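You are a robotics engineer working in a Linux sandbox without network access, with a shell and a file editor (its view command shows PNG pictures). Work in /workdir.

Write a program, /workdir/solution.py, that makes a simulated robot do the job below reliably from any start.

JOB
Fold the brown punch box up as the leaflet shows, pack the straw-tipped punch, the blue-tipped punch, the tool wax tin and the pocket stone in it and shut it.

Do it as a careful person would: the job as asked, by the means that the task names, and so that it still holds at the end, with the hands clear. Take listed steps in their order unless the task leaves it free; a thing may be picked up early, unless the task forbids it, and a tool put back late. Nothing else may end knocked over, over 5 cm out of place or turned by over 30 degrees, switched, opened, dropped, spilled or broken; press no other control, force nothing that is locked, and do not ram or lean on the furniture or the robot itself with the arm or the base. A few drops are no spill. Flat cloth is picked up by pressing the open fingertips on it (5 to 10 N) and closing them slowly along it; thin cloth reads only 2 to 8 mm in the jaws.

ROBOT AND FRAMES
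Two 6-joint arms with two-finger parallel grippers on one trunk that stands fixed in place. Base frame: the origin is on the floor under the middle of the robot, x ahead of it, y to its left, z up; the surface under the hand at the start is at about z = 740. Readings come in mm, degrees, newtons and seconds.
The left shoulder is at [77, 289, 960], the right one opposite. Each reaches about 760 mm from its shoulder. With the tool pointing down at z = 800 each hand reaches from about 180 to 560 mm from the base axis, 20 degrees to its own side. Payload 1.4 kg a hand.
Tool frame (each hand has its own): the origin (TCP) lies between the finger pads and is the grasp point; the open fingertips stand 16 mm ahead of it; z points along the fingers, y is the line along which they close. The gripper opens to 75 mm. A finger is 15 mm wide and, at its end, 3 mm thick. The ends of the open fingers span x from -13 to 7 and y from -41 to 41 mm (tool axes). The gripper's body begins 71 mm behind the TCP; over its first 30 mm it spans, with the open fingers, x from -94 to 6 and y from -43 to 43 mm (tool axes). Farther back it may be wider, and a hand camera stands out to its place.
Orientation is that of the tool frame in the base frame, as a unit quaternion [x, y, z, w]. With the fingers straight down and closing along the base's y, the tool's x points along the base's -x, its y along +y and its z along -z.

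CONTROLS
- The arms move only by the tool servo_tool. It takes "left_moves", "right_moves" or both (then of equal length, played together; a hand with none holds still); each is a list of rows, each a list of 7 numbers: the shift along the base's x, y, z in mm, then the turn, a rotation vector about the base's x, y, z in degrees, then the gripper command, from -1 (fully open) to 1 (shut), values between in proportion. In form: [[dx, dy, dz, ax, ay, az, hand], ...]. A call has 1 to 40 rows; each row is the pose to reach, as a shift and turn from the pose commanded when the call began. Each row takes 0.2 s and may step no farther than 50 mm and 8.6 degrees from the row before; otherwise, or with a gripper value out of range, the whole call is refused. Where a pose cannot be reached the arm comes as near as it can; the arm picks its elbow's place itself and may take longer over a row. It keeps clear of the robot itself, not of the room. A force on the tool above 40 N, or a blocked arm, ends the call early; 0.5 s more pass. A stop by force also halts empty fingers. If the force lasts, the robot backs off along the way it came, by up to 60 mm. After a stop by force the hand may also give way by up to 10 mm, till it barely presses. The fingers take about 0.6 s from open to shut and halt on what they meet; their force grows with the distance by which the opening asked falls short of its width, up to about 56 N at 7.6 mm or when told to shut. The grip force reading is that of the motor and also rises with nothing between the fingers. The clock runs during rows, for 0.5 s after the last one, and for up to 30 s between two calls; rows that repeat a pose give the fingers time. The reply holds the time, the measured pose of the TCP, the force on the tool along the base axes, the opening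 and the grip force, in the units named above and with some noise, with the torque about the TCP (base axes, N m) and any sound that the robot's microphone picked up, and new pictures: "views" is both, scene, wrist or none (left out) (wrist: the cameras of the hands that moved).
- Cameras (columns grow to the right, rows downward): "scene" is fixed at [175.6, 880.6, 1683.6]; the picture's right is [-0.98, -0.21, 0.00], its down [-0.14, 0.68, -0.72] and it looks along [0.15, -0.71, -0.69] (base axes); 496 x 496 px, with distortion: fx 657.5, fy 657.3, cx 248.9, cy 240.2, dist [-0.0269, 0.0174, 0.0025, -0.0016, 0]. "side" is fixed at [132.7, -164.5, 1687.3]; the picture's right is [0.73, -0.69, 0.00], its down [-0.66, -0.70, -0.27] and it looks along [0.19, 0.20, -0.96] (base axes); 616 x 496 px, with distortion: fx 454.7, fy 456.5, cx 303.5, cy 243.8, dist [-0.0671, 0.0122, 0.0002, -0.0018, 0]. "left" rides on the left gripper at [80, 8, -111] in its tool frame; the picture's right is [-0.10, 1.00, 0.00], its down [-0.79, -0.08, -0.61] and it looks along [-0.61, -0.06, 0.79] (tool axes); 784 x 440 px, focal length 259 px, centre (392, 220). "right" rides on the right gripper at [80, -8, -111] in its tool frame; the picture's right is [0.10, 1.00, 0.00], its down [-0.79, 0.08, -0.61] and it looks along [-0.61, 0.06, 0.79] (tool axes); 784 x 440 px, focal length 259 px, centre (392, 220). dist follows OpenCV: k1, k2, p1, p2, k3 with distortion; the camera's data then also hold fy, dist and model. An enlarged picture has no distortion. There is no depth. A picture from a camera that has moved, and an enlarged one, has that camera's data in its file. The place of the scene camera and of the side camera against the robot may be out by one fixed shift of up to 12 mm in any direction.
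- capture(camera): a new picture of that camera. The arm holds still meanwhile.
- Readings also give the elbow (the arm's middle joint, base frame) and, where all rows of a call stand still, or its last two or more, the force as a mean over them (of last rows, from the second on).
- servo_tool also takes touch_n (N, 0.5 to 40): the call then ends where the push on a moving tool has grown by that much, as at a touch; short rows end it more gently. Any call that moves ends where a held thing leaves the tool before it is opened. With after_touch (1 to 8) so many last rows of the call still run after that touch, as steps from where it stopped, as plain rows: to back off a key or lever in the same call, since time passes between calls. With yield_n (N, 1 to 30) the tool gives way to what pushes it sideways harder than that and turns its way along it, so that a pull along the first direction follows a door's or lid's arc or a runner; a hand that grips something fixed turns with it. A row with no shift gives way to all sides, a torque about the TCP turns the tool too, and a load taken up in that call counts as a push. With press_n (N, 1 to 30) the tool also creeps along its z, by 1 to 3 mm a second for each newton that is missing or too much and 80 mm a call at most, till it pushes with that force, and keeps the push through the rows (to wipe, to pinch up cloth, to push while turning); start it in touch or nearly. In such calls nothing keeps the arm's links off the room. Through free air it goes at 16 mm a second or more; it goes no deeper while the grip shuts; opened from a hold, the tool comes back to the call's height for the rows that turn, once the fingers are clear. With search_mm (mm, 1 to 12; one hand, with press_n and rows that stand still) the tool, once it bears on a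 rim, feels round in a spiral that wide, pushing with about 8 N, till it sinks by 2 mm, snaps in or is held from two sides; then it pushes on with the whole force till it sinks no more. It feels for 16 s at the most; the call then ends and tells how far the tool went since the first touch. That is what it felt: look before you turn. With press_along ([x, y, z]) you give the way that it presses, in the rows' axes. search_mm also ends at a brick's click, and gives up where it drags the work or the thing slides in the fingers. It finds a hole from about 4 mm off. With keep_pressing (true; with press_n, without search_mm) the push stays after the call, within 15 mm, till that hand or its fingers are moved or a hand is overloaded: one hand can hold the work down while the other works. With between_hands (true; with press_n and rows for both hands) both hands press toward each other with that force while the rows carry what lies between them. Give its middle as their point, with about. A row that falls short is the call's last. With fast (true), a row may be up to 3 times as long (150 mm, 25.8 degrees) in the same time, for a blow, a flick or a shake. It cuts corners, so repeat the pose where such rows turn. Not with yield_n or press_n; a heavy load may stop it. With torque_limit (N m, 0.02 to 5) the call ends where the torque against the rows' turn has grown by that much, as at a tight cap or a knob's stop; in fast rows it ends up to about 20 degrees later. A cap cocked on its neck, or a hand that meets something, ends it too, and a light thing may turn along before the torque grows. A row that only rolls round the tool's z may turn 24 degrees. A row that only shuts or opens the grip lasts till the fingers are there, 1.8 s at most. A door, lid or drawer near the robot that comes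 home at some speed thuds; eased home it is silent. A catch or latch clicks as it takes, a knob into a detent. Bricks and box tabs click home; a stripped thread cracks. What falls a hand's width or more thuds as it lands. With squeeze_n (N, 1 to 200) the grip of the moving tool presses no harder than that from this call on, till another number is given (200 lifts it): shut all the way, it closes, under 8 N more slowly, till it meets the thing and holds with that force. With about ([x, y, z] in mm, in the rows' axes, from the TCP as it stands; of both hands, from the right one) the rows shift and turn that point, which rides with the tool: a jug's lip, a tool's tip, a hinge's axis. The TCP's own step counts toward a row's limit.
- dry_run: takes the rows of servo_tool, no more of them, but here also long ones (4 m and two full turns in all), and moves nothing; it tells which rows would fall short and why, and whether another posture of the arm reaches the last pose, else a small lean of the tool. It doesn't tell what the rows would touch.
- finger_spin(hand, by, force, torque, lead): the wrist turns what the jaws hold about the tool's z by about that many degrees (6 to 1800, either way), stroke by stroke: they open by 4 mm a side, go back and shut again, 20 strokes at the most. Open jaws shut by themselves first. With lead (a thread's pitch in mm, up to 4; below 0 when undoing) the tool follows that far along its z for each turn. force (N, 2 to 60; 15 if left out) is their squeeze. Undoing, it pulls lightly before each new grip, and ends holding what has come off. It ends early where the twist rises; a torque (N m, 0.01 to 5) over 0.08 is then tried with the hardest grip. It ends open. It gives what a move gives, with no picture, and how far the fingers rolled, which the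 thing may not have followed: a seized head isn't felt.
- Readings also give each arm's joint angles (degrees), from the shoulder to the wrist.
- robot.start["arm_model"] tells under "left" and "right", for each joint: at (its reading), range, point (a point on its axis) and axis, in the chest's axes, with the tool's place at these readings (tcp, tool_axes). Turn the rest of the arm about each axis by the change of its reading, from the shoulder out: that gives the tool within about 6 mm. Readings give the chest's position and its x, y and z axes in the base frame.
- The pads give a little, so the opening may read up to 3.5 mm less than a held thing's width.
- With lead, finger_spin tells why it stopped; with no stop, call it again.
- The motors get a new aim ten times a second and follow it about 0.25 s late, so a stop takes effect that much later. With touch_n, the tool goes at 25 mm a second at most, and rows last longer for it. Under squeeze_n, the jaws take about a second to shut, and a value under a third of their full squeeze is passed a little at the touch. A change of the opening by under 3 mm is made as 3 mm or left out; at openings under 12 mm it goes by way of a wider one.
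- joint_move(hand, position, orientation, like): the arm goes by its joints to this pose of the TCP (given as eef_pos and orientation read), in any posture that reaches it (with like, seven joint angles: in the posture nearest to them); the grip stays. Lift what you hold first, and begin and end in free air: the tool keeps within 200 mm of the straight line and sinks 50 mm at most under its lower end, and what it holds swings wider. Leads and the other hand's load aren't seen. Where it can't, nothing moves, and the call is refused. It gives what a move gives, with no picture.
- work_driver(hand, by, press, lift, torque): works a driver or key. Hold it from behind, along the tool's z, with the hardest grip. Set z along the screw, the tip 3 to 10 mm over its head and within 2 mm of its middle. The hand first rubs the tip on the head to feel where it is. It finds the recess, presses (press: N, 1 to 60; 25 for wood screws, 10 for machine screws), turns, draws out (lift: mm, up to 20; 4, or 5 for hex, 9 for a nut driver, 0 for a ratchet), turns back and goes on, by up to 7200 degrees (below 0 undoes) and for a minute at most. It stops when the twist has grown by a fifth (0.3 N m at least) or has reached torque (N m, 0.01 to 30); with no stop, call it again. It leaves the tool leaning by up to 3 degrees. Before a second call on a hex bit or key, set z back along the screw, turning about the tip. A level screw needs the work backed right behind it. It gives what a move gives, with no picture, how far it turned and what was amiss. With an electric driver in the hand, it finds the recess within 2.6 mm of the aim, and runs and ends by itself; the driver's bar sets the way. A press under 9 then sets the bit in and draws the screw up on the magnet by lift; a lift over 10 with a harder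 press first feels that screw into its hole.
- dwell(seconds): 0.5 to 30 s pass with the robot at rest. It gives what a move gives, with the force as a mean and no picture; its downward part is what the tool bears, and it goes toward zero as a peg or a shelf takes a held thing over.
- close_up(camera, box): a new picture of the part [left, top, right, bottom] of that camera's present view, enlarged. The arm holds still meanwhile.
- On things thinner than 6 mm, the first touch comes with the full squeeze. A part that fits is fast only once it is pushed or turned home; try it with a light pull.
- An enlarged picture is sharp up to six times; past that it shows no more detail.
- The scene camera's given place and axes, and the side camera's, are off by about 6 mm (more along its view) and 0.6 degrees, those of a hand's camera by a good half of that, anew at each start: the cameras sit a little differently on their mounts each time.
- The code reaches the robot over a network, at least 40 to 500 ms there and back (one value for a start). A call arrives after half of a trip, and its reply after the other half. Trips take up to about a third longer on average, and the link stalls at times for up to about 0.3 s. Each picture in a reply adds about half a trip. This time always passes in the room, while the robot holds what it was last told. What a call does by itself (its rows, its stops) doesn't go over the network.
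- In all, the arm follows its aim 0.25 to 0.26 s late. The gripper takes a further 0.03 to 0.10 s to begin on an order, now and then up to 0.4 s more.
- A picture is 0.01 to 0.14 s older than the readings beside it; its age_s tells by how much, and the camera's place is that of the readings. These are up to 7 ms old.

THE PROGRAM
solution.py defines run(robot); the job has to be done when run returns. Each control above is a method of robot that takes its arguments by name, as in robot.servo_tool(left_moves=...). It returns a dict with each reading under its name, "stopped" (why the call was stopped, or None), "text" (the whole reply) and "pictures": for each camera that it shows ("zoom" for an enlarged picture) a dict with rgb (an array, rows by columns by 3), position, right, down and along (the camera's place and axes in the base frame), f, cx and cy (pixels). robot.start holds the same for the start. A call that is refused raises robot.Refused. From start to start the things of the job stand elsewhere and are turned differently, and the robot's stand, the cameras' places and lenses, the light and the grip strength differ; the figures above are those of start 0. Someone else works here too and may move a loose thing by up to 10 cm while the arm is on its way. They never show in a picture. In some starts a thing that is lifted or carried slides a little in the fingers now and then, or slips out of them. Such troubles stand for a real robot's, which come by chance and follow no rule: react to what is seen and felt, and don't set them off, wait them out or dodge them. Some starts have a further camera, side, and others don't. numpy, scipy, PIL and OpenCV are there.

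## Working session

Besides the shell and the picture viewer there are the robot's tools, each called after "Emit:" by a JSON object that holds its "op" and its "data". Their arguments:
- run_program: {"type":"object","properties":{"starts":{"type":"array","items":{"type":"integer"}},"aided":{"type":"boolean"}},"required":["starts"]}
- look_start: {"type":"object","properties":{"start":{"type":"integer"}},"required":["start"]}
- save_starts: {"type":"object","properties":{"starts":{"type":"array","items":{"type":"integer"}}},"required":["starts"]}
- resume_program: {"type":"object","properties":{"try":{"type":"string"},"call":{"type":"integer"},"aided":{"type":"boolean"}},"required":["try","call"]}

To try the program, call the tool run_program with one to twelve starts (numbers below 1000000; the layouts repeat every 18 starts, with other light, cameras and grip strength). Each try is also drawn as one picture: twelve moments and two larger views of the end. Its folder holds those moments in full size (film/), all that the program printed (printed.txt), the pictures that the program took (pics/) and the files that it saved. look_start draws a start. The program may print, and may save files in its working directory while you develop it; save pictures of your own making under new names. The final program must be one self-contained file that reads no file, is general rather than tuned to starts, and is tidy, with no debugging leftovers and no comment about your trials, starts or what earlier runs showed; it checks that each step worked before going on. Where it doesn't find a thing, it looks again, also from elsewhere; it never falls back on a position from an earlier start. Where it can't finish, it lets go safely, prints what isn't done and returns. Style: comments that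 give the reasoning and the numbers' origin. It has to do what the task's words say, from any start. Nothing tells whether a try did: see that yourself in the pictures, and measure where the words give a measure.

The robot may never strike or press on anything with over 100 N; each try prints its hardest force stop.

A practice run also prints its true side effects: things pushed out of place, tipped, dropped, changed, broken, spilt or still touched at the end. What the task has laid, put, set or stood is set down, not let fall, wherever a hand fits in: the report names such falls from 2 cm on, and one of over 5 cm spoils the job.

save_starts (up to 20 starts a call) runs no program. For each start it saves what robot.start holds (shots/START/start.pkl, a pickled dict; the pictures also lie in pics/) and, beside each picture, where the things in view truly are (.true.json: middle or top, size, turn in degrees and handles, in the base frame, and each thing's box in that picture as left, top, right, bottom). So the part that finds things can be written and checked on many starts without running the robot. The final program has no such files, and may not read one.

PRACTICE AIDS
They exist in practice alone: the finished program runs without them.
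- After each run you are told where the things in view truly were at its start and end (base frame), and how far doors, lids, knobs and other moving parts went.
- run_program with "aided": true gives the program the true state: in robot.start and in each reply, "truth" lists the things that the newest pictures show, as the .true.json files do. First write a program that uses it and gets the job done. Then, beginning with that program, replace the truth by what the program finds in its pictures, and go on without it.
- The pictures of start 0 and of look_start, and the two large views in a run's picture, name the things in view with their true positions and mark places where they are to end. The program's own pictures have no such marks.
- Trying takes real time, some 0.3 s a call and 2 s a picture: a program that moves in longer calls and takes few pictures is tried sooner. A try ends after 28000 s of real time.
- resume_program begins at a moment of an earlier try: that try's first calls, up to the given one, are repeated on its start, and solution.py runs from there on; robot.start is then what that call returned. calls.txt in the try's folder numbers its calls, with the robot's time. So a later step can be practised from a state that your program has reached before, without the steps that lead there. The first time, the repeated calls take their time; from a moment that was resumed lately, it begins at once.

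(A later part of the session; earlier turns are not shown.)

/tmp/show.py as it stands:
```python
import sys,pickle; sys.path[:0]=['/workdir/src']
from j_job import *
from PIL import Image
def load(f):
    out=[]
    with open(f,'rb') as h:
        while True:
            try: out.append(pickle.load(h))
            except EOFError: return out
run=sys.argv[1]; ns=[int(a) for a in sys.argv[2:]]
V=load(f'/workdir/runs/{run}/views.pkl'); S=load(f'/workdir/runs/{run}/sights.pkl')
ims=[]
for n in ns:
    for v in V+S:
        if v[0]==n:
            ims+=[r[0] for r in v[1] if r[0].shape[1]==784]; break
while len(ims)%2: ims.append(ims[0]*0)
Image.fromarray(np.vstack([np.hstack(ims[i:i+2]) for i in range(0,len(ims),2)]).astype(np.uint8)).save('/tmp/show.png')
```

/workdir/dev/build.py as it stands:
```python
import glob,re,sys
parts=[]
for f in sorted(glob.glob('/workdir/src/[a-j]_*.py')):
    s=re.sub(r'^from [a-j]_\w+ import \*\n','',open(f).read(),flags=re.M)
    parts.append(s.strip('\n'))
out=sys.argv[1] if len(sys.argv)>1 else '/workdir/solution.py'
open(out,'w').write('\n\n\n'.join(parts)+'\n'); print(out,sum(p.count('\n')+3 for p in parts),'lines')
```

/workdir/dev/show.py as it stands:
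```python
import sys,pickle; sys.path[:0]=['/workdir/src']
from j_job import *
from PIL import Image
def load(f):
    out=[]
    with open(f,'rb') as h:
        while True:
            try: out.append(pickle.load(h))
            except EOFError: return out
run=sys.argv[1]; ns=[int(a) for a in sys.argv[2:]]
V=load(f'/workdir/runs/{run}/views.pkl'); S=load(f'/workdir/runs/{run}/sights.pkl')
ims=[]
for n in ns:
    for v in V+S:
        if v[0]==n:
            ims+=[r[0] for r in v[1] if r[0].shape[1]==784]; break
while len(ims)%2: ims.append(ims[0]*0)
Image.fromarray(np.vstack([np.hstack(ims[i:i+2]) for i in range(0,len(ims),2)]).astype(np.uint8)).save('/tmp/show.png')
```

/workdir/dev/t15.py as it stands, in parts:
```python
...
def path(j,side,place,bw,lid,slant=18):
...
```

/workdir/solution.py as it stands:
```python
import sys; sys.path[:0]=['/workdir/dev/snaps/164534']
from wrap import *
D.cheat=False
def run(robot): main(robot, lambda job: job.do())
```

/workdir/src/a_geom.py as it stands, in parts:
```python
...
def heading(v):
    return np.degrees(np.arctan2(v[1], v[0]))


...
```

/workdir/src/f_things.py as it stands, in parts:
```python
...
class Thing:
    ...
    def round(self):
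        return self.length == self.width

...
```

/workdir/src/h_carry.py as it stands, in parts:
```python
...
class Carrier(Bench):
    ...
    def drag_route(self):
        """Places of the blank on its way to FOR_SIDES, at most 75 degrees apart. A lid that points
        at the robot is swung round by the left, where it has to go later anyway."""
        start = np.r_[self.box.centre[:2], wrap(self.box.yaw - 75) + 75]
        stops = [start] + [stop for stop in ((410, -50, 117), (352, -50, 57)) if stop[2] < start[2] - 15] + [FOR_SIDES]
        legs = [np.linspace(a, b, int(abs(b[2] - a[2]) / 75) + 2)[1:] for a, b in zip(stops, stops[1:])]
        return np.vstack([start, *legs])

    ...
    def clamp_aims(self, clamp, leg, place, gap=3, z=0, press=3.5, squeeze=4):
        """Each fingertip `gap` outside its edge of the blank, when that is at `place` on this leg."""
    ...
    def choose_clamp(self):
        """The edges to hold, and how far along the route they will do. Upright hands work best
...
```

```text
truly, parts that move: brown punch box left front ear turns from 90 (shut) to 0 (open) degrees: -0 at the start, -70.5 to 147.8 on the way, 89.6 at the end; brown punch box inner wall turns from 90 (shut) to 0 (open) degrees: 0 at the start, 0 to 109.4 on the way, 95.3 at the end; brown punch box left side turns from 90 (shut) to 0 (open) degrees: -0 at the start, -0 to 158.3 on the way, 89.9 at the end; brown punch box wall top turns from 90 (shut) to 0 (open) degrees: -0 at the start, -0 to 98.1 on the way, 83.8 at the end; brown punch box front wall turns from 90 (shut) to 0 (open) degrees: -0 at the start, -0 to 90.5 on the way, 89.4 at the end; brown punch box left back ear turns from 90 (shut) to 0 (open) degrees: 0 at the start, -70.4 to 168.9 on the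 way, 89.4 at the end; brown punch box right front ear turns from 90 (shut) to 0 (open) degrees: -0 at the start, -72.6 to 147.3 on the way, 89.6 at the end; brown punch box back wall turns from 90 (shut) to 0 (open) degrees: -0 at the start, -1 to 90.9 on the way, 87.4 at the end
FINISHED 613

start 48: the program ran to its end; ended at 1085 s after 609 calls; force stops 0; side effects: none; picture: runs/094_start48/film.png
truly, at the start (base frame, mm): brown punch box middle [435.0, 44.0, 741.0], turned -120.0 degrees; straw-tipped punch middle [377.0, 244.0, 749.0], turned -98.0 degrees; brown punch box inside top [437.0, 44.0, 743.0], turned -120.0 degrees; blue-tipped punch middle [513.0, 215.0, 748.0], turned -127.0 degrees; tool wax tin middle [560.0, -234.0, 749.0], turned -25.0 degrees; pocket stone middle [476.0, -237.0, 748.0], turned 93.0 degrees; brown punch box inner wall middle [316.0, 114.0, 741.0], turned to 0.0 degrees (shut 90.0, open 0.0); brown punch box wall top middle [338.0, 101.0, 741.0], turned to -0.0 degrees (shut 90.0, open 0.0); brown punch box front wall middle [360.0, 88.0, 741.0], turned to -0.0 degrees (shut 90.0, open 0.0); brown punch box left front ear middle [408.0, 175.0, 741.0], turned to -0.0 degrees (shut 90.0, open 0.0); brown punch box right front ear middle [308.0, 4.0, 741.0], turned to -0.0 degrees (shut 90.0, open 0.0); brown punch box left side middle [485.0, 130.0, 741.0], turned to -0.0 degrees (shut 90.0, open 0.0); brown punch box right side middle [386.0, -41.0, 741.0], turned to -0.0 degrees (shut 90.0, open 0.0); brown punch box back wall middle [510.0, 1.0, 741.0], turned to -0.0 degrees (shut 90.0, open 0.0); brown punch box left back ear middle [560.0, 87.0, 741.0], turned to 0.0 degrees (shut 90.0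, open 0.0); brown punch box right back ear middle [460.0, -84.0, 741.0], turned to 0.0 degrees (shut 90.0, open 0.0)
truly, at the end (base frame, mm): brown punch box middle [389.0, -52.0, 741.0], turned 0.0 degrees; straw-tipped punch middle [390.0, -4.0, 752.0], turned 177.0 degrees; brown punch box inside top [389.0, -51.0, 743.0], turned 0.0 degrees; blue-tipped punch middle [391.0, -28.0, 751.0], turned -16.0 degrees; tool wax tin middle [351.0, -69.0, 752.0], turned 34.0 degrees; pocket stone middle [416.0, -82.0, 751.0], turned 180.0 degrees; brown punch box wall top middle [389.0, -113.0, 787.0], turned to 80.5 degrees (shut 90.0, open 0.0); brown punch box front wall middle [389.0, -117.0, 764.0], turned to 89.4 degrees (shut 90.0, open 0.0); brown punch box inner wall middle [389.0, -110.0, 765.0], turned to 98.5 degrees (shut 90.0, open 0.0); brown punch box lid flap middle [389.0, -105.0, 762.0], turned to 83.7 degrees (shut 90.0, open 0.0); brown punch box right front ear middle [436.0, -114.0, 764.0], turned to 89.6 degrees (shut 90.0, open 0.0); brown punch box left front ear middle [341.0, -113.0, 764.0], turned to 89.6 degrees (shut 90.0, open 0.0); brown punch box back wall middle [390.0, 13.0, 764.0], turned to 87.4 degrees (shut 90.0, open 0.0); brown punch box lid middle [389.0, -45.0, 783.0], turned to 95.8 degrees (shut 90.0, open 0.0); brown punch box left back ear middle [339.0, 9.0, 764.0], turned to 89.4 degrees (shut 90.0, open 0.0); brown punch box right back ear middle [441.0, 8.0, 764.0], turned to 89.4 degrees (shut 90.0, open 0.0)
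truly, parts that move: brown punch box inner wall turns from 90 (shut) to 0 (open) degrees: 0 at the start, 0 to 111.8 on the way, 98.5 at the end; brown punch box wall top turns from 90 (shut) to 0 (open) degrees: -0 at the start, -0 to 98.4 on the way, 80.5 at the end; brown punch box front wall turns from 90 (shut) to 0 (open) degrees: -0 at the start, -0.9 to 90.7 on the way, 89.4 at the end; brown punch box left front ear turns from 90 (shut) to 0 (open) degrees: -0 at the start, -73.1 to 143.6 on the way, 89.6 at the end; brown punch box right front ear turns from 90 (shut) to 0 (open) degrees: -0 at the start, -70.7 to 144.3 on the way, 89.6 at the end; brown punch box left side turns from 90 (shut) to 0 (open) degrees: -0 at the start, -0 to 159.1 on the way, 90.5 at the end; brown punch box right side turns from 90 (shut) to 0 (open) degrees: -0 at the start, -0 to 158.4 on the way, 90.5 at the end; brown punch box back wall turns from 90 (shut) to 0 (open) degrees: -0 at the start, -0.8 to 90.9 on the way, 87.4 at the end
FINISHED 609

start 49: the program ran to its end; ended at 1098 s after 631 calls; force stops 0; side effects: none; picture: runs/094_start49/film.png
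truly, at the start (base frame, mm): brown punch box middle [360.0, -50.0, 741.0], turned -93.0 degrees; straw-tipped punch middle [471.0, 128.0, 749.0], turned -31.0 degrees; brown punch box inside top [361.0, -50.0, 743.0], turned -93.0 degrees; blue-tipped punch middle [395.0, 243.0, 748.0], turned -146.0 degrees; tool wax tin middle [406.0, -231.0, 749.0], turned -53.0 degrees; pocket stone middle [499.0, -212.0, 748.0], turned -100.0 degrees; brown punch box right front ear middle [265.0, -144.0, 741.0], turned to -0.0 degrees (shut 90.0, open 0.0); brown punch box right side middle [354.0, -149.0, 741.0], turned to -0.0 degrees (shut 90.0, open 0.0); brown punch box left front ear middle [276.0, 54.0, 741.0], turned to -0.0 degrees (shut 90.0, open 0.0); brown punch box front wall middle [273.0, -45.0, 741.0], turned to -0.0 degrees (shut 90.0, open 0.0); brown punch box wall top middle [247.0, -44.0, 741.0], turned to -0.0 degrees (shut 90.0, open 0.0); brown punch box inner wall middle [222.0, -42.0, 741.0], turned to -0.0 degrees (shut 90.0, open 0.0); brown punch box left side middle [365.0, 49.0, 741.0], turned to -0.0 degrees (shut 90.0, open 0.0); brown punch box right back ear middle [440.0, -154.0, 741.0], turned to 0.0 degrees (shut 90.0, open 0.0); brown punch box back wall middle [446.0, -55.0, 741.0], turned to -0.0 degrees (shut 90.0, open 0.0); brown punch box left back ear middle [451.0, 44.0, 741.0], turned to 0.0 degrees (shut 90.0, open 0.0)
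truly, at the end (base frame, mm): brown punch box middle [390.0, -51.0, 741.0], turned -2.0 degrees; straw-tipped punch middle [390.0, -2.0, 752.0], turned 2.0 degrees; brown punch box inside top [391.0, -50.0, 743.0], turned -2.0 degrees; blue-tipped punch middle [393.0, -30.0, 751.0], turned 170.0 degrees; tool wax tin middle [349.0, -70.0, 752.0], turned 7.0 degrees; pocket stone middle [416.0, -80.0, 751.0], turned -2.0 degrees; brown punch box wall top middle [389.0, -112.0, 787.0], turned to 83.8 degrees (shut 90.0, open 0.0); brown punch box front wall middle [389.0, -116.0, 764.0], turned to 89.4 degrees (shut 90.0, open 0.0); brown punch box inner wall middle [389.0, -109.0, 765.0], turned to 95.2 degrees (shut 90.0, open 0.0); brown punch box lid flap middle [389.0, -104.0, 762.0], turned to 83.7 degrees (shut 90.0, open 0.0); brown punch box right front ear middle [437.0, -114.0, 764.0], turned to 89.6 degrees (shut 90.0, open 0.0); brown punch box left front ear middle [341.0, -111.0, 764.0], turned to 89.6 degrees (shut 90.0, open 0.0); brown punch box back wall middle [392.0, 14.0, 764.0], turned to 87.4 degrees (shut 90.0, open 0.0); brown punch box lid middle [391.0, -44.0, 783.0], turned to 95.8 degrees (shut 90.0, open 0.0); brown punch box left back ear middle [341.0, 11.0, 764.0], turned to 89.4 degrees (shut 90.0, open 0.0); brown punch box right side middle [467.0, -53.0, 764.0], turned to 89.9 degrees (shut 90.0, open 0.0)
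truly, parts that move: brown punch box right front ear turns from 90 (shut) to 0 (open) degrees: -0 at the start, -74.7 to 146.6 on the way, 89.6 at the end; brown punch box right side turns from 90 (shut) to 0 (open) degrees: -0 at the start, -0 to 159.6 on the way, 89.9 at the end; brown punch box left front ear turns from 90 (shut) to 0 (open) degrees: -0 at the start, -71.1 to 144.9 on the way, 89.6 at the end; brown punch box front wall turns from 90 (shut) to 0 (open) degrees: -0 at the start, -0 to 90.6 on the way, 89.4 at the end; brown punch box wall top turns from 90 (shut) to 0 (open) degrees: -0 at the start, -0 to 98.3 on the way, 83.8 at the end; brown punch box inner wall turns from 90 (shut) to 0 (open) degrees: -0 at the start, -0 to 110.9 on the way, 95.2 at the end; brown punch box left side turns from 90 (shut) to 0 (open) degrees: -0 at the start, -0 to 158.5 on the way, 90.1 at the end; brown punch box right back ear turns from 90 (shut) to 0 (open) degrees: 0 at the start, -74.7 to 157.8 on the way, 89.4 at the end
FINISHED 631

start 50: the program ran to its end; ended at 1249 s after 610 calls; force stops 0; side effects: none; picture: runs/094_start50/film.png
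truly, at the start (base frame, mm): brown punch box middle [348.0, -24.0, 741.0], turned -81.0 degrees; straw-tipped punch middle [258.0, 225.0, 749.0], turned -104.0 degrees; brown punch box inside top [349.0, -24.0, 743.0], turned -81.0 degrees; blue-tipped punch middle [464.0, 286.0, 748.0], turned -177.0 degrees; tool wax tin middle [366.0, -336.0, 749.0], turned -104.0 degrees; pocket stone middle [438.0, -200.0, 748.0], turned -123.0 degrees; brown punch box left back ear middle [417.0, 87.0, 741.0], turned to 0.0 degrees (shut 90.0, open 0.0); brown punch box left side middle [332.0, 74.0, 741.0], turned to -0.0 degrees (shut 90.0, open 0.0); brown punch box left lid wing middle [503.0, 90.0, 741.0], turned to 0.0 degrees (shut 90.0, open 0.0); brown punch box right front ear middle [275.0, -136.0, 741.0], turned to -0.0 degrees (shut 90.0, open 0.0); brown punch box front wall middle [262.0, -37.0, 741.0], turned to -0.0 degrees (shut 90.0, open 0.0); brown punch box wall top middle [236.0, -41.0, 741.0], turned to -0.0 degrees (shut 90.0, open 0.0); brown punch box inner wall middle [211.0, -45.0, 741.0], turned to 0.0 degrees (shut 90.0, open 0.0); brown punch box left front ear middle [244.0, 60.0, 741.0], turned to -0.0 degrees (shut 90.0, open 0.0); brown punch box right side middle [363.0, -122.0, 741.0], turned to -0.0 degrees (shut 90.0, open 0.0); brown punch box back wall middle [433.0, -10.0, 741.0], turned to -0.0 degrees (shut 90.0, open 0.0)
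truly, at the end (base frame, mm): brown punch box middle [402.0, -46.0, 741.0], turned -1.0 degrees; straw-tipped punch middle [404.0, 0.0, 752.0], turned 1.0 degrees; brown punch box inside top [402.0, -44.0, 743.0], turned -1.0 degrees; tool wax tin middle [364.0, -66.0, 752.0], turned -45.0 degrees; pocket stone middle [426.0, -73.0, 751.0], turned -1.0 degrees; brown punch box wall top middle [401.0, -107.0, 787.0], turned to 82.4 degrees (shut 90.0, open 0.0); brown punch box front wall middle [401.0, -110.0, 764.0], turned to 89.4 degrees (shut 90.0, open 0.0); brown punch box inner wall middle [401.0, -103.0, 765.0], turned to 96.6 degrees (shut 90.0, open 0.0); brown punch box lid flap middle [401.0, -98.0, 762.0], turned to 83.7 degrees (shut 90.0, open 0.0); brown punch box right front ear middle [449.0, -107.0, 764.0], turned to 89.6 degrees (shut 90.0, open 0.0); brown punch box left front ear middle [353.0, -106.0, 764.0], turned to 89.6 degrees (shut 90.0, open 0.0); brown punch box back wall middle [402.0, 19.0, 764.0], turned to 87.4 degrees (shut 90.0, open 0.0); brown punch box lid middle [402.0, -39.0, 783.0], turned to 95.8 degrees (shut 90.0, open 0.0); brown punch box left back ear middle [352.0, 16.0, 764.0], turned to 89.4 degrees (shut 90.0, open 0.0); brown punch box right back ear middle [453.0, 15.0, 764.0], turned to 89.4 degrees (shut 90.0, open 0.0); brown punch box right side middle [478.0, -47.0, 764.0], turned to 90.0 degrees (shut 90.0, open 0.0)
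truly, parts that move: brown punch box left back ear turns from 90 (shut) to 0 (open) degrees: 0 at the start, -74.2 to 167.7 on the way, 89.4 at the end; brown punch box left side turns from 90 (shut) to 0 (open) degrees: -0 at the start, -0 to 159.5 on the way, 90.6 at the end; brown punch box left lid wing turns from 90 (shut) to 0 (open) degrees: 0 at the start, -0.1 to 157.9 on the way, 88.4 at the end; brown punch box right front ear turns from 90 (shut) to 0 (open) degrees: -0 at the start, -38.9 to 146.2 on the way, 89.6 at the end; brown punch box front wall turns from 90 (shut) to 0 (open) degrees: -0 at the start, -0 to 90.7 on the way, 89.4 at the end; brown punch box wall top turns from 90 (shut) to 0 (open) degrees: -0 at the start, -0 to 98.4 on the way, 82.4 at the end; brown punch box inner wall turns from 90 (shut) to 0 (open) degrees: 0 at the start, 0 to 110.6 on the way, 96.6 at the end; brown punch box left front ear turns from 90 (shut) to 0 (open) degrees: -0 at the start, -74.3 to 143.6 on the way, 89.6 at the end
FINISHED 610

start 51: the program ran to its end; ended at 1023 s after 563 calls; force stops 0; side effects: none; picture: runs/094_start51/film.png
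truly, at the start (base frame, mm): brown punch box middle [301.0, -8.0, 741.0], turned -71.0 degrees; straw-tipped punch middle [444.0, 206.0, 749.0], turned -34.0 degrees; brown punch box inside top [303.0, -7.0, 743.0], turned -71.0 degrees; blue-tipped punch middle [329.0, 235.0, 748.0], turned -35.0 degrees; tool wax tin middle [246.0, -263.0, 749.0], turned 73.0 degrees; pocket stone middle [592.0, -139.0, 748.0], turned 175.0 degrees; brown punch box left back ear middle [349.0, 114.0, 741.0], turned to 0.0 degrees (shut 90.0, open 0.0); brown punch box left side middle [268.0, 86.0, 741.0], turned to -0.0 degrees (shut 90.0, open 0.0); brown punch box right side middle [334.0, -101.0, 741.0], turned to -0.0 degrees (shut 90.0, open 0.0); brown punch box right front ear middle [250.0, -131.0, 741.0], turned to -0.0 degrees (shut 90.0, open 0.0); brown punch box right back ear middle [415.0, -72.0, 741.0], turned to 0.0 degrees (shut 90.0, open 0.0); brown punch box left lid wing middle [433.0, 133.0, 741.0], turned to 0.0 degrees (shut 90.0, open 0.0); brown punch box back wall middle [383.0, 21.0, 741.0], turned to -0.0 degrees (shut 90.0, open 0.0); brown punch box left front ear middle [184.0, 56.0, 741.0], turned to -0.0 degrees (shut 90.0, open 0.0); brown punch box lid middle [460.0, 49.0, 741.0], turned to -0.0 degrees (shut 90.0, open 0.0); brown punch box front wall middle [219.0, -37.0, 741.0], turned to -0.0 degrees (shut 90.0, open 0.0)
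truly, at the end (base frame, mm): brown punch box middle [386.0, -49.0, 741.0], turned 0.0 degrees; brown punch box inside top [386.0, -47.0, 743.0], turned 0.0 degrees; blue-tipped punch middle [390.0, -26.0, 751.0], turned -12.0 degrees; tool wax tin middle [347.0, -68.0, 752.0], turned 162.0 degrees; pocket stone middle [408.0, -80.0, 751.0], turned 0.0 degrees; brown punch box wall top middle [386.0, -110.0, 787.0], turned to 83.7 degrees (shut 90.0, open 0.0); brown punch box front wall middle [386.0, -114.0, 764.0], turned to 89.4 degrees (shut 90.0, open 0.0); brown punch box inner wall middle [386.0, -106.0, 765.0], turned to 95.3 degrees (shut 90.0, open 0.0); brown punch box lid flap middle [386.0, -102.0, 762.0], turned to 83.7 degrees (shut 90.0, open 0.0); brown punch box right front ear middle [433.0, -110.0, 764.0], turned to 89.6 degrees (shut 90.0, open 0.0); brown punch box left front ear middle [338.0, -110.0, 764.0], turned to 89.6 degrees (shut 90.0, open 0.0); brown punch box back wall middle [386.0, 16.0, 764.0], turned to 87.4 degrees (shut 90.0, open 0.0); brown punch box lid middle [386.0, -42.0, 783.0], turned to 95.8 degrees (shut 90.0, open 0.0); brown punch box left back ear middle [335.0, 12.0, 764.0], turned to 89.4 degrees (shut 90.0, open 0.0); brown punch box right back ear middle [437.0, 12.0, 764.0], turned to 89.4 degrees (shut 90.0, open 0.0); brown punch box right side middle [462.0, -50.0, 764.0], turned to 90.5 degrees (shut 90.0, open 0.0)
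truly, parts that move: brown punch box left back ear turns from 90 (shut) to 0 (open) degrees: 0 at the start, -74.7 to 169.3 on the way, 89.4 at the end; brown punch box left side turns from 90 (shut) to 0 (open) degrees: -0 at the start, -0.1 to 159.6 on the way, 90.5 at the end; brown punch box right side turns from 90 (shut) to 0 (open) degrees: -0 at the start, -0 to 159.4 on the way, 90.5 at the end; brown punch box right front ear turns from 90 (shut) to 0 (open) degrees: -0 at the start, -73.9 to 144.8 on the way, 89.6 at the end; brown punch box right back ear turns from 90 (shut) to 0 (open) degrees: 0 at the start, -73.8 to 162.6 on the way, 89.4 at the end; brown punch box left lid wing turns from 90 (shut) to 0 (open) degrees: 0 at the start, 0 to 157.9 on the way, 87.7 at the end; brown punch box back wall turns from 90 (shut) to 0 (open) degrees: -0 at the start, -0.7 to 91 on the way, 87.4 at the end; brown punch box left front ear turns from 90 (shut) to 0 (open) degrees: -0 at the start, -74.8 to 144 on the way, 89.6 at the end
FINISHED 563

start 52: the program ran to its end; ended at 1209 s after 610 calls; force stops 0; side effects: none; picture: runs/094_start52/film.png
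truly, at the start (base frame, mm): brown punch box middle [371.0, 84.0, 741.0], turned -95.0 degrees; straw-tipped punch middle [403.0, 232.0, 749.0], turned 152.0 degrees; brown punch box inside top [373.0, 84.0, 743.0], turned -95.0 degrees; blue-tipped punch middle [270.0, 324.0, 748.0], turned -121.0 degrees; tool wax tin middle [257.0, -226.0, 749.0], turned 173.0 degrees; pocket stone middle [438.0, -207.0, 748.0], turned 178.0 degrees; brown punch box left front ear middle [291.0, 190.0, 741.0], turned to -0.0 degrees (shut 90.0, open 0.0); brown punch box left side middle [380.0, 183.0, 741.0], turned to -0.0 degrees (shut 90.0, open 0.0); brown punch box right side middle [362.0, -15.0, 741.0], turned to -0.0 degrees (shut 90.0, open 0.0); brown punch box right front ear middle [274.0, -7.0, 741.0], turned to -0.0 degrees (shut 90.0, open 0.0); brown punch box front wall middle [285.0, 92.0, 741.0], turned to -0.0 degrees (shut 90.0, open 0.0); brown punch box left back ear middle [466.0, 175.0, 741.0], turned to 0.0 degrees (shut 90.0, open 0.0); brown punch box wall top middle [259.0, 94.0, 741.0], turned to -0.0 degrees (shut 90.0, open 0.0); brown punch box inner wall middle [234.0, 96.0, 741.0], turned to 0.0 degrees (shut 90.0, open 0.0); brown punch box right back ear middle [448.0, -23.0, 741.0], turned to 0.0 degrees (shut 90.0, open 0.0); brown punch box back wall middle [458.0, 76.0, 741.0], turned to -0.0 degrees (shut 90.0, open 0.0)
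truly, at the end (base frame, mm): brown punch box middle [389.0, -53.0, 741.0], turned -1.0 degrees; straw-tipped punch middle [388.0, -8.0, 752.0], turned 178.0 degrees; brown punch box inside top [389.0, -51.0, 743.0], turned -1.0 degrees; blue-tipped punch middle [390.0, -31.0, 751.0], turned 167.0 degrees; tool wax tin middle [350.0, -73.0, 752.0], turned -129.0 degrees; pocket stone middle [411.0, -82.0, 751.0], turned 179.0 degrees; brown punch box wall top middle [388.0, -114.0, 787.0], turned to 83.6 degrees (shut 90.0, open 0.0); brown punch box front wall middle [388.0, -117.0, 764.0], turned to 89.4 degrees (shut 90.0, open 0.0); brown punch box inner wall middle [388.0, -110.0, 765.0], turned to 95.4 degrees (shut 90.0, open 0.0); brown punch box lid flap middle [388.0, -106.0, 762.0], turned to 83.8 degrees (shut 90.0, open 0.0); brown punch box right front ear middle [436.0, -115.0, 764.0], turned to 89.6 degrees (shut 90.0, open 0.0); brown punch box left front ear middle [340.0, -113.0, 764.0], turned to 89.6 degrees (shut 90.0, open 0.0); brown punch box back wall middle [390.0, 12.0, 764.0], turned to 87.4 degrees (shut 90.0, open 0.0); brown punch box lid middle [389.0, -46.0, 783.0], turned to 95.8 degrees (shut 90.0, open 0.0); brown punch box left back ear middle [339.0, 8.0, 764.0], turned to 89.4 degrees (shut 90.0, open 0.0); brown punch box right side middle [466.0, -54.0, 764.0], turned to 89.9 degrees (shut 90.0, open 0.0)
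truly, parts that move: brown punch box left front ear turns from 90 (shut) to 0 (open) degrees: -0 at the start, -73.5 to 148.8 on the way, 89.6 at the end; brown punch box left side turns from 90 (shut) to 0 (open) degrees: -0 at the start, -0 to 159.2 on the way, 90 at the end; brown punch box right side turns from 90 (shut) to 0 (open) degrees: -0 at the start, -0 to 158.9 on the way, 89.9 at the end; brown punch box right front ear turns from 90 (shut) to 0 (open) degrees: -0 at the start, -72.3 to 145.4 on the way, 89.6 at the end; brown punch box front wall turns from 90 (shut) to 0 (open) degrees: -0 at the start, -0 to 90.6 on the way, 89.4 at the end; brown punch box left back ear turns from 90 (shut) to 0 (open) degrees: 0 at the start, -73.4 to 168.3 on the way, 89.4 at the end; brown punch box wall top turns from 90 (shut) to 0 (open) degrees: -0 at the start, -0 to 98.2 on the way, 83.6 at the end; brown punch box inner wall turns from 90 (shut) to 0 (open) degrees: 0 at the start, 0 to 110.3 on the way, 95.4 at the end
FINISHED 610

start 53: the program ran to its end; ended at 1197 s after 633 calls; force stops 0; side effects: none; picture: runs/094_start53/film.png
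truly, at the start (base frame, mm): brown punch box middle [391.0, 21.0, 741.0], turned 80.0 degrees; straw-tipped punch middle [244.0, 219.0, 749.0], turned -109.0 degrees; brown punch box inside top [389.0, 22.0, 743.0], turned 80.0 degrees; blue-tipped punch middle [487.0, 304.0, 748.0], turned -128.0 degrees; tool wax tin middle [250.0, -133.0, 749.0], turned -96.0 degrees; pocket stone middle [332.0, -217.0, 748.0], turned 40.0 degrees; brown punch box right back ear middle [323.0, 134.0, 741.0], turned to 0.0 degrees (shut 90.0, open 0.0); brown punch box right side middle [408.0, 119.0, 741.0], turned to -0.0 degrees (shut 90.0, open 0.0); brown punch box right lid wing middle [238.0, 138.0, 741.0], turned to 0.0 degrees (shut 90.0, open 0.0); brown punch box left back ear middle [289.0, -61.0, 741.0], turned to 0.0 degrees (shut 90.0, open 0.0); brown punch box left side middle [373.0, -76.0, 741.0], turned to -0.0 degrees (shut 90.0, open 0.0); brown punch box back wall middle [305.0, 36.0, 741.0], turned to -0.0 degrees (shut 90.0, open 0.0); brown punch box left lid wing middle [207.0, -36.0, 741.0], turned to 0.0 degrees (shut 90.0, open 0.0); brown punch box lid middle [225.0, 51.0, 741.0], turned to -0.0 degrees (shut 90.0, open 0.0); brown punch box left front ear middle [461.0, -92.0, 741.0], turned to -0.0 degrees (shut 90.0, open 0.0); brown punch box right front ear middle [496.0, 103.0, 741.0], turned to -0.0 degrees (shut 90.0, open 0.0)
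truly, at the end (base frame, mm): brown punch box middle [386.0, -47.0, 741.0], turned -1.0 degrees; straw-tipped punch middle [385.0, 0.0, 752.0], turned 179.0 degrees; brown punch box inside top [386.0, -45.0, 743.0], turned -1.0 degrees; blue-tipped punch middle [391.0, -26.0, 751.0], turned -15.0 degrees; tool wax tin middle [346.0, -67.0, 752.0], turned -36.0 degrees; pocket stone middle [410.0, -76.0, 751.0], turned 180.0 degrees; brown punch box wall top middle [385.0, -108.0, 787.0], turned to 81.7 degrees (shut 90.0, open 0.0); brown punch box front wall middle [385.0, -111.0, 764.0], turned to 89.4 degrees (shut 90.0, open 0.0); brown punch box inner wall middle [385.0, -104.0, 765.0], turned to 97.3 degrees (shut 90.0, open 0.0); brown punch box lid flap middle [385.0, -100.0, 762.0], turned to 83.7 degrees (shut 90.0, open 0.0); brown punch box left front ear middle [337.0, -107.0, 764.0], turned to 89.6 degrees (shut 90.0, open 0.0); brown punch box back wall middle [387.0, 18.0, 764.0], turned to 87.4 degrees (shut 90.0, open 0.0); brown punch box lid middle [386.0, -40.0, 783.0], turned to 95.8 degrees (shut 90.0, open 0.0); brown punch box left back ear middle [336.0, 15.0, 764.0], turned to 89.4 degrees (shut 90.0, open 0.0); brown punch box right side middle [463.0, -48.0, 764.0], turned to 89.9 degrees (shut 90.0, open 0.0); brown punch box right lid wing middle [459.0, -43.0, 766.0], turned to 87.9 degrees (shut 90.0, open 0.0)
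truly, parts that move: brown punch box right back ear turns from 90 (shut) to 0 (open) degrees: 0 at the start, -72.8 to 159.4 on the way, 89.4 at the end; brown punch box right side turns from 90 (shut) to 0 (open) degrees: -0 at the start, -0.1 to 159 on the way, 89.9 at the end; brown punch box right lid wing turns from 90 (shut) to 0 (open) degrees: 0 at the start, 0 to 159.3 on the way, 87.9 at the end; brown punch box left back ear turns from 90 (shut) to 0 (open) degrees: 0 at the start, -75 to 169.2 on the way, 89.4 at the end; brown punch box left side turns from 90 (shut) to 0 (open) degrees: -0 at the start, -0.1 to 159.7 on the way, 90 at the end; brown punch box back wall turns from 90 (shut) to 0 (open) degrees: -0 at the start, -1.6 to 90.9 on the way, 87.4 at the end; brown punch box left lid wing turns from 90 (shut) to 0 (open) degrees: 0 at the start, -0.6 to 158.4 on the way, 87.7 at the end; brown punch box lid turns from 90 (shut) to 0 (open) degrees: -0 at the start, -0 to 95.8 on the way, 95.8 at the end
FINISHED 633

start 55: the program ran to its end; ended at 1212 s after 667 calls; force stops 0; side effects: none; picture: runs/094_start55/film.png
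truly, at the start (base frame, mm): brown punch box middle [443.0, -48.0, 741.0], turned 121.0 degrees; straw-tipped punch middle [244.0, 222.0, 749.0], turned -102.0 degrees; brown punch box inside top [441.0, -49.0, 743.0], turned 121.0 degrees; blue-tipped punch middle [465.0, 229.0, 748.0], turned -28.0 degrees; tool wax tin middle [358.0, -374.0, 749.0], turned 83.0 degrees; pocket stone middle [450.0, -241.0, 748.0], turned -89.0 degrees; brown punch box left lid wing middle [341.0, -212.0, 741.0], turned to 0.0 degrees (shut 90.0, open 0.0); brown punch box lid middle [298.0, -134.0, 741.0], turned to -0.0 degrees (shut 90.0, open 0.0); brown punch box left back ear middle [419.0, -177.0, 741.0], turned to 0.0 degrees (shut 90.0, open 0.0); brown punch box lid flap middle [232.0, -174.0, 741.0], turned to 0.0 degrees (shut 90.0, open 0.0); brown punch box back wall middle [368.0, -93.0, 741.0], turned to -0.0 degrees (shut 90.0, open 0.0); brown punch box right lid wing middle [250.0, -60.0, 741.0], turned to 0.0 degrees (shut 90.0, open 0.0); brown punch box left side middle [493.0, -134.0, 741.0], turned to -0.0 degrees (shut 90.0, open 0.0); brown punch box right back ear middle [318.0, -7.0, 741.0], turned to 0.0 degrees (shut 90.0, open 0.0); brown punch box right side middle [392.0, 37.0, 741.0], turned to -0.0 degrees (shut 90.0, open 0.0); brown punch box right front ear middle [469.0, 82.0, 741.0], turned to -0.0 degrees (shut 90.0, open 0.0)
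truly, at the end (base frame, mm): brown punch box middle [397.0, -55.0, 741.0], turned -1.0 degrees; straw-tipped punch middle [396.0, -9.0, 752.0], turned 176.0 degrees; brown punch box inside top [397.0, -53.0, 743.0], turned -1.0 degrees; tool wax tin middle [358.0, -79.0, 752.0], turned 143.0 degrees; pocket stone middle [421.0, -83.0, 751.0], turned -2.0 degrees; brown punch box wall top middle [396.0, -116.0, 787.0], turned to 81.0 degrees (shut 90.0, open 0.0); brown punch box front wall middle [396.0, -119.0, 764.0], turned to 89.4 degrees (shut 90.0, open 0.0); brown punch box inner wall middle [396.0, -112.0, 765.0], turned to 98.0 degrees (shut 90.0, open 0.0); brown punch box lid flap middle [396.0, -107.0, 762.0], turned to 83.8 degrees (shut 90.0, open 0.0); brown punch box right front ear middle [444.0, -117.0, 764.0], turned to 89.6 degrees (shut 90.0, open 0.0); brown punch box left front ear middle [348.0, -115.0, 764.0], turned to 89.6 degrees (shut 90.0, open 0.0); brown punch box back wall middle [399.0, 10.0, 764.0], turned to 87.4 degrees (shut 90.0, open 0.0); brown punch box lid middle [397.0, -48.0, 783.0], turned to 95.8 degrees (shut 90.0, open 0.0); brown punch box left back ear middle [348.0, 7.0, 764.0], turned to 89.4 degrees (shut 90.0, open 0.0); brown punch box right back ear middle [450.0, 5.0, 764.0], turned to 89.4 degrees (shut 90.0, open 0.0); brown punch box right side middle [474.0, -57.0, 764.0], turned to 90.0 degrees (shut 90.0, open 0.0)
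truly, parts that move: brown punch box left lid wing turns from 90 (shut) to 0 (open) degrees: 0 at the start, 0 to 157.3 on the way, 87.7 at the end; brown punch box lid turns from 90 (shut) to 0 (open) degrees: -0 at the start, -0.1 to 95.8 on the way, 95.8 at the end; brown punch box left back ear turns from 90 (shut) to 0 (open) degrees: 0 at the start, -70.8 to 169 on the way, 89.4 at the end; brown punch box lid flap turns from 90 (shut) to 0 (open) degrees: 0 at the start, -16.5 to 124.1 on the way, 83.8 at the end; brown punch box back wall turns from 90 (shut) to 0 (open) degrees: -0 at the start, -0.4 to 91.1 on the way, 87.4 at the end; brown punch box right lid wing turns from 90 (shut) to 0 (open) degrees: 0 at the start, -0.4 to 160 on the way, 88.6 at the end; brown punch box left side turns from 90 (shut) to 0 (open) degrees: -0 at the start, -0.1 to 158.4 on the way, 90.2 at the end; brown punch box right back ear turns from 90 (shut) to 0 (open) degrees: 0 at the start, -70.9 to 172 on the way, 89.4 at the end
FINISHED 667
```

```bash
cd /workdir; python3 dev/build.py; cp solution.py dev/fallback_094.py; for d in runs/094*; do echo "== $d"; grep -E '!!|trying|FAIL |#[1-9]|False|trim|JM' $d/log.txt | grep -v 'click\|moving the box' | sed 's/stopped in row.*left the tool.*/slip/' | cut -c1-130; done | grep -v 'slip$' | head -70; grep -c 'left the tool' runs/094*/log.txt | tr '\n' ' '
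```

```text
/workdir/solution.py 1932 lines
== runs/094_start45
  JM 516 left
== runs/094_start46
  trim 500 left [ 0.1  0.6 -2.8  1.7  0.4  0. ] [ 47.4  65.3  41.2  70.9  89.1 -17. ]
  JM 501 left
== runs/094_start47
  trim 284 right [-0.1 -0.9  3.  -1.9 -0.   0.1] [19.3 67.6 34.9 76.7 74.7 25.2]
  JM 285 right
== runs/094_start48
  trim 33 right [-0.3 -1.3  3.  -1.8 -0.2 -0.4] [33.3 66.7 35.3 58.2 66.3 -8.3]
== runs/094_start49
== runs/094_start50
== runs/094_start51
== runs/094_start52
  trim 471 left [-0.1 -2.2  2.   0.1  0.3 -0.1] [45.3 68.1 36.3 71.2 90.5 -9.4]
  JM 472 left
== runs/094_start53
== runs/094_start55
  trim 33 right [-0.   1.4 -2.5  1.5 -0.  -0.1] [26.2 59.6 50.2 54.5 63.  -9.8]
  !! 124 servo_tool [] stopped in row 2 (left hand): the arm was blocked (hand on something outside); the commanded pose is now th
  JM 125 left
  JM 126 right
  JM 138 right
  JM 380 left
runs/094_start45/log.txt:0 runs/094_start46/log.txt:0 runs/094_start47/log.txt:0 runs/094_start48/log.txt:0 runs/094_start49/log.txt:0 runs/094_start50/log.txt:0 runs/094_start51/log.txt:0 runs/094_start52/log.txt:0 runs/094_start53/log.txt:0 runs/094_start55/log.txt:1 
```

```bash
cd /workdir; grep -n -B12 -A14 '!! 124' runs/094_start55/log.txt | cut -c1-230; sed -n 115,128p runs/094_start55/calls.txt; grep -E ' (3[5-8][0-9]) |call 3[5-8]' runs/094_start55/log.txt | cut -c1-200
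```

```text
10-  sight 77 clear_bench pocket True 0.70 [1.9 2.1]
11-  carry 78 tool wax tin right [ 351.3 -373.1    9. ] 0 ([358.0, -374.0, 749.0], 83.0) -> [(array([ 330., -375.,    0.]), None)]
12-  sight 80 stays tool w True 0.70 [4.5 0.3]
13-  sight 82 stays tool w True 0.70 [5.  2.5]
14-  sight 93 clear_bench tool w True 0.70 [2.7 1.9]
15-  97 do/look ok n392 0.92 d[-10.9   2.1   0.2] 
16-MARK raising the right side #0 call 98 t 157.8
17-MARK moving the box #0 call 99 t 159.0
18-  103 drag/glance ok n176 0.92 d[-8.1  1.7  0.1] 
19-  114 persist/look ok n413 0.93 d[-10.    1.7   0.3] 
20-MARK moving the box #1 call 115 t 190.4
21-  119 drag/glance ok n178 0.93 d[-10.7   2.9   0.6] 
22:  !! 124 servo_tool [] stopped in row 2 (left hand): the arm was blocked (hand on something outside); the commanded pose is now the measured one
23-  JM 125 left
24-  JM 126 right
25-moving the box: stopped in row 2 (left hand): the arm was blocked (hand on something outside); the commanded pose is now the measured one; trying again
26-  135 persist/look ok n418 0.93 d[-9.5  1.4  0.5] 
27-MARK moving the box #2 call 136 t 228.7
28-  JM 138 right
29-  140 drag/glance ok n171 0.94 d[-7.8  0.5  0.5] 
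30-  148 persist/look ok n504 0.92 d[-10.6   0.7  -0. ] 
31-MARK moving the box #3 call 149 t 257.3
32-  153 drag/glance ok n187 0.89 d[-9.5  0.9  0.2] 
33-  162 persist/look ok n487 0.94 d[-10.2   1.5   0.3] 
34-MARK moving the box #4 call 163 t 284.7
35-  167 drag/glance ok n145 0.97 d[-7.4  0.8  0.4] 
36-  176 persist/look ok n398 0.92 d[-9.5  1.6  0.5] 
115 190.4 s dwell
116 199.0 s servo_tool
117 200.0 s servo_tool
118 201.0 s servo_tool
119 201.1 s capture
120 204.0 s servo_tool
121 208.9 s servo_tool
122 210.8 s servo_tool
123 212.6 s servo_tool
124 213.7 s servo_tool
125 214.5 s joint_move
126 215.3 s joint_move
127 216.4 s servo_tool
128 218.0 s servo_tool
  350 pinch/glance ok n244 0.97 d[-9.2  0.7  0.5] 
  361 pin/glance ok n241 0.96 d[-9.7  2.   0.6] fw=2+3
  scoop 363 front wall 86.0 2.5 -> r 79.6
  !! 367 servo_tool [] stopped in row 5 (right hand): the held thing left the tool; the commanded pose is now the measured one
  !! 373 servo_tool ['heard: click, click'] None
  JM 380 left
  384 persist/look ok n625 0.86 d[-10.1   1.6  -0.2] fw=89+0 wt=82+2 iw=98-2
MARK raising the back wall #0 call 385 t 729.0
  388 pinch/glance ok n234 0.74 d[-9.5  2.8  0.1] 
```

```bash
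cd /workdir; cat > /tmp/t.py <<'E'
import sys,pickle,glob; sys.path[:0]=['/workdir/src']
from j_job import *
np.set_printoptions(suppress=True,linewidth=200,precision=0)
for t in ('159.0','190.4','228.7','257.3','284.7'):
  for f in glob.glob(f'dev/state2/{t}_*'):
    job,tr,_,n=pickle.load(open(f,'rb'))
    if n not in (99,115,136,149,163): continue
    c,g=job.choose_clamp(); s=job.drag_route()[0]
    print(n,job.box.place,'->',g,c.tolist(),[[ (a.tip[:2],round(heading(a.axes[:,1])-90)) for a in job.clamp_aims(c,(s,g),p).values()] for p in (s,g)])
E
python3 /tmp/t.py; python3 dev/show.py 094_start55 114 135
```

```text
99 [ 432.  -46. -149.] -> [421. -48. 164.] [[75, -120], [75, 120]] [[(array([304.,  20.]), 31), (array([ 432., -190.]), 31)], [(array([383.,  91.]), -16), (array([ 315., -146.]), -16)]]
115 [420. -44. 165.] -> [410. -50. 117.] [[40, -120], [40, 120]] [[(array([412.,  85.]), -15), (array([ 350., -153.]), -15)], [(array([501.,  41.]), -63), (array([282., -70.]), -54)]]
136 [406. -49. 126.] -> [373. -49.  84.] [[264, -40], [-159, -40]] [[(array([283., 192.]), 36), (array([ 532., -157.]), 36)], [(array([439., 212.]), -6), (array([ 397., -215.]), -6)]]
149 [370. -49.  86.] -> [352. -50.  57.] [[264, -20], [-159, -20]] [[(array([409., 216.]), -4), (array([ 379., -212.]), -4)], [(array([514., 163.]), -33), (array([ 281., -197.]), -33)]]
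163 [352. -51.  57.] -> [330.   0.   0.] [[75, 120], [75, -120]] [[(array([289.,  78.]), 57), (array([496., -55.]), 57)], [(array([405., 123.]), 0), (array([ 405., -123.]), 0)]]
```

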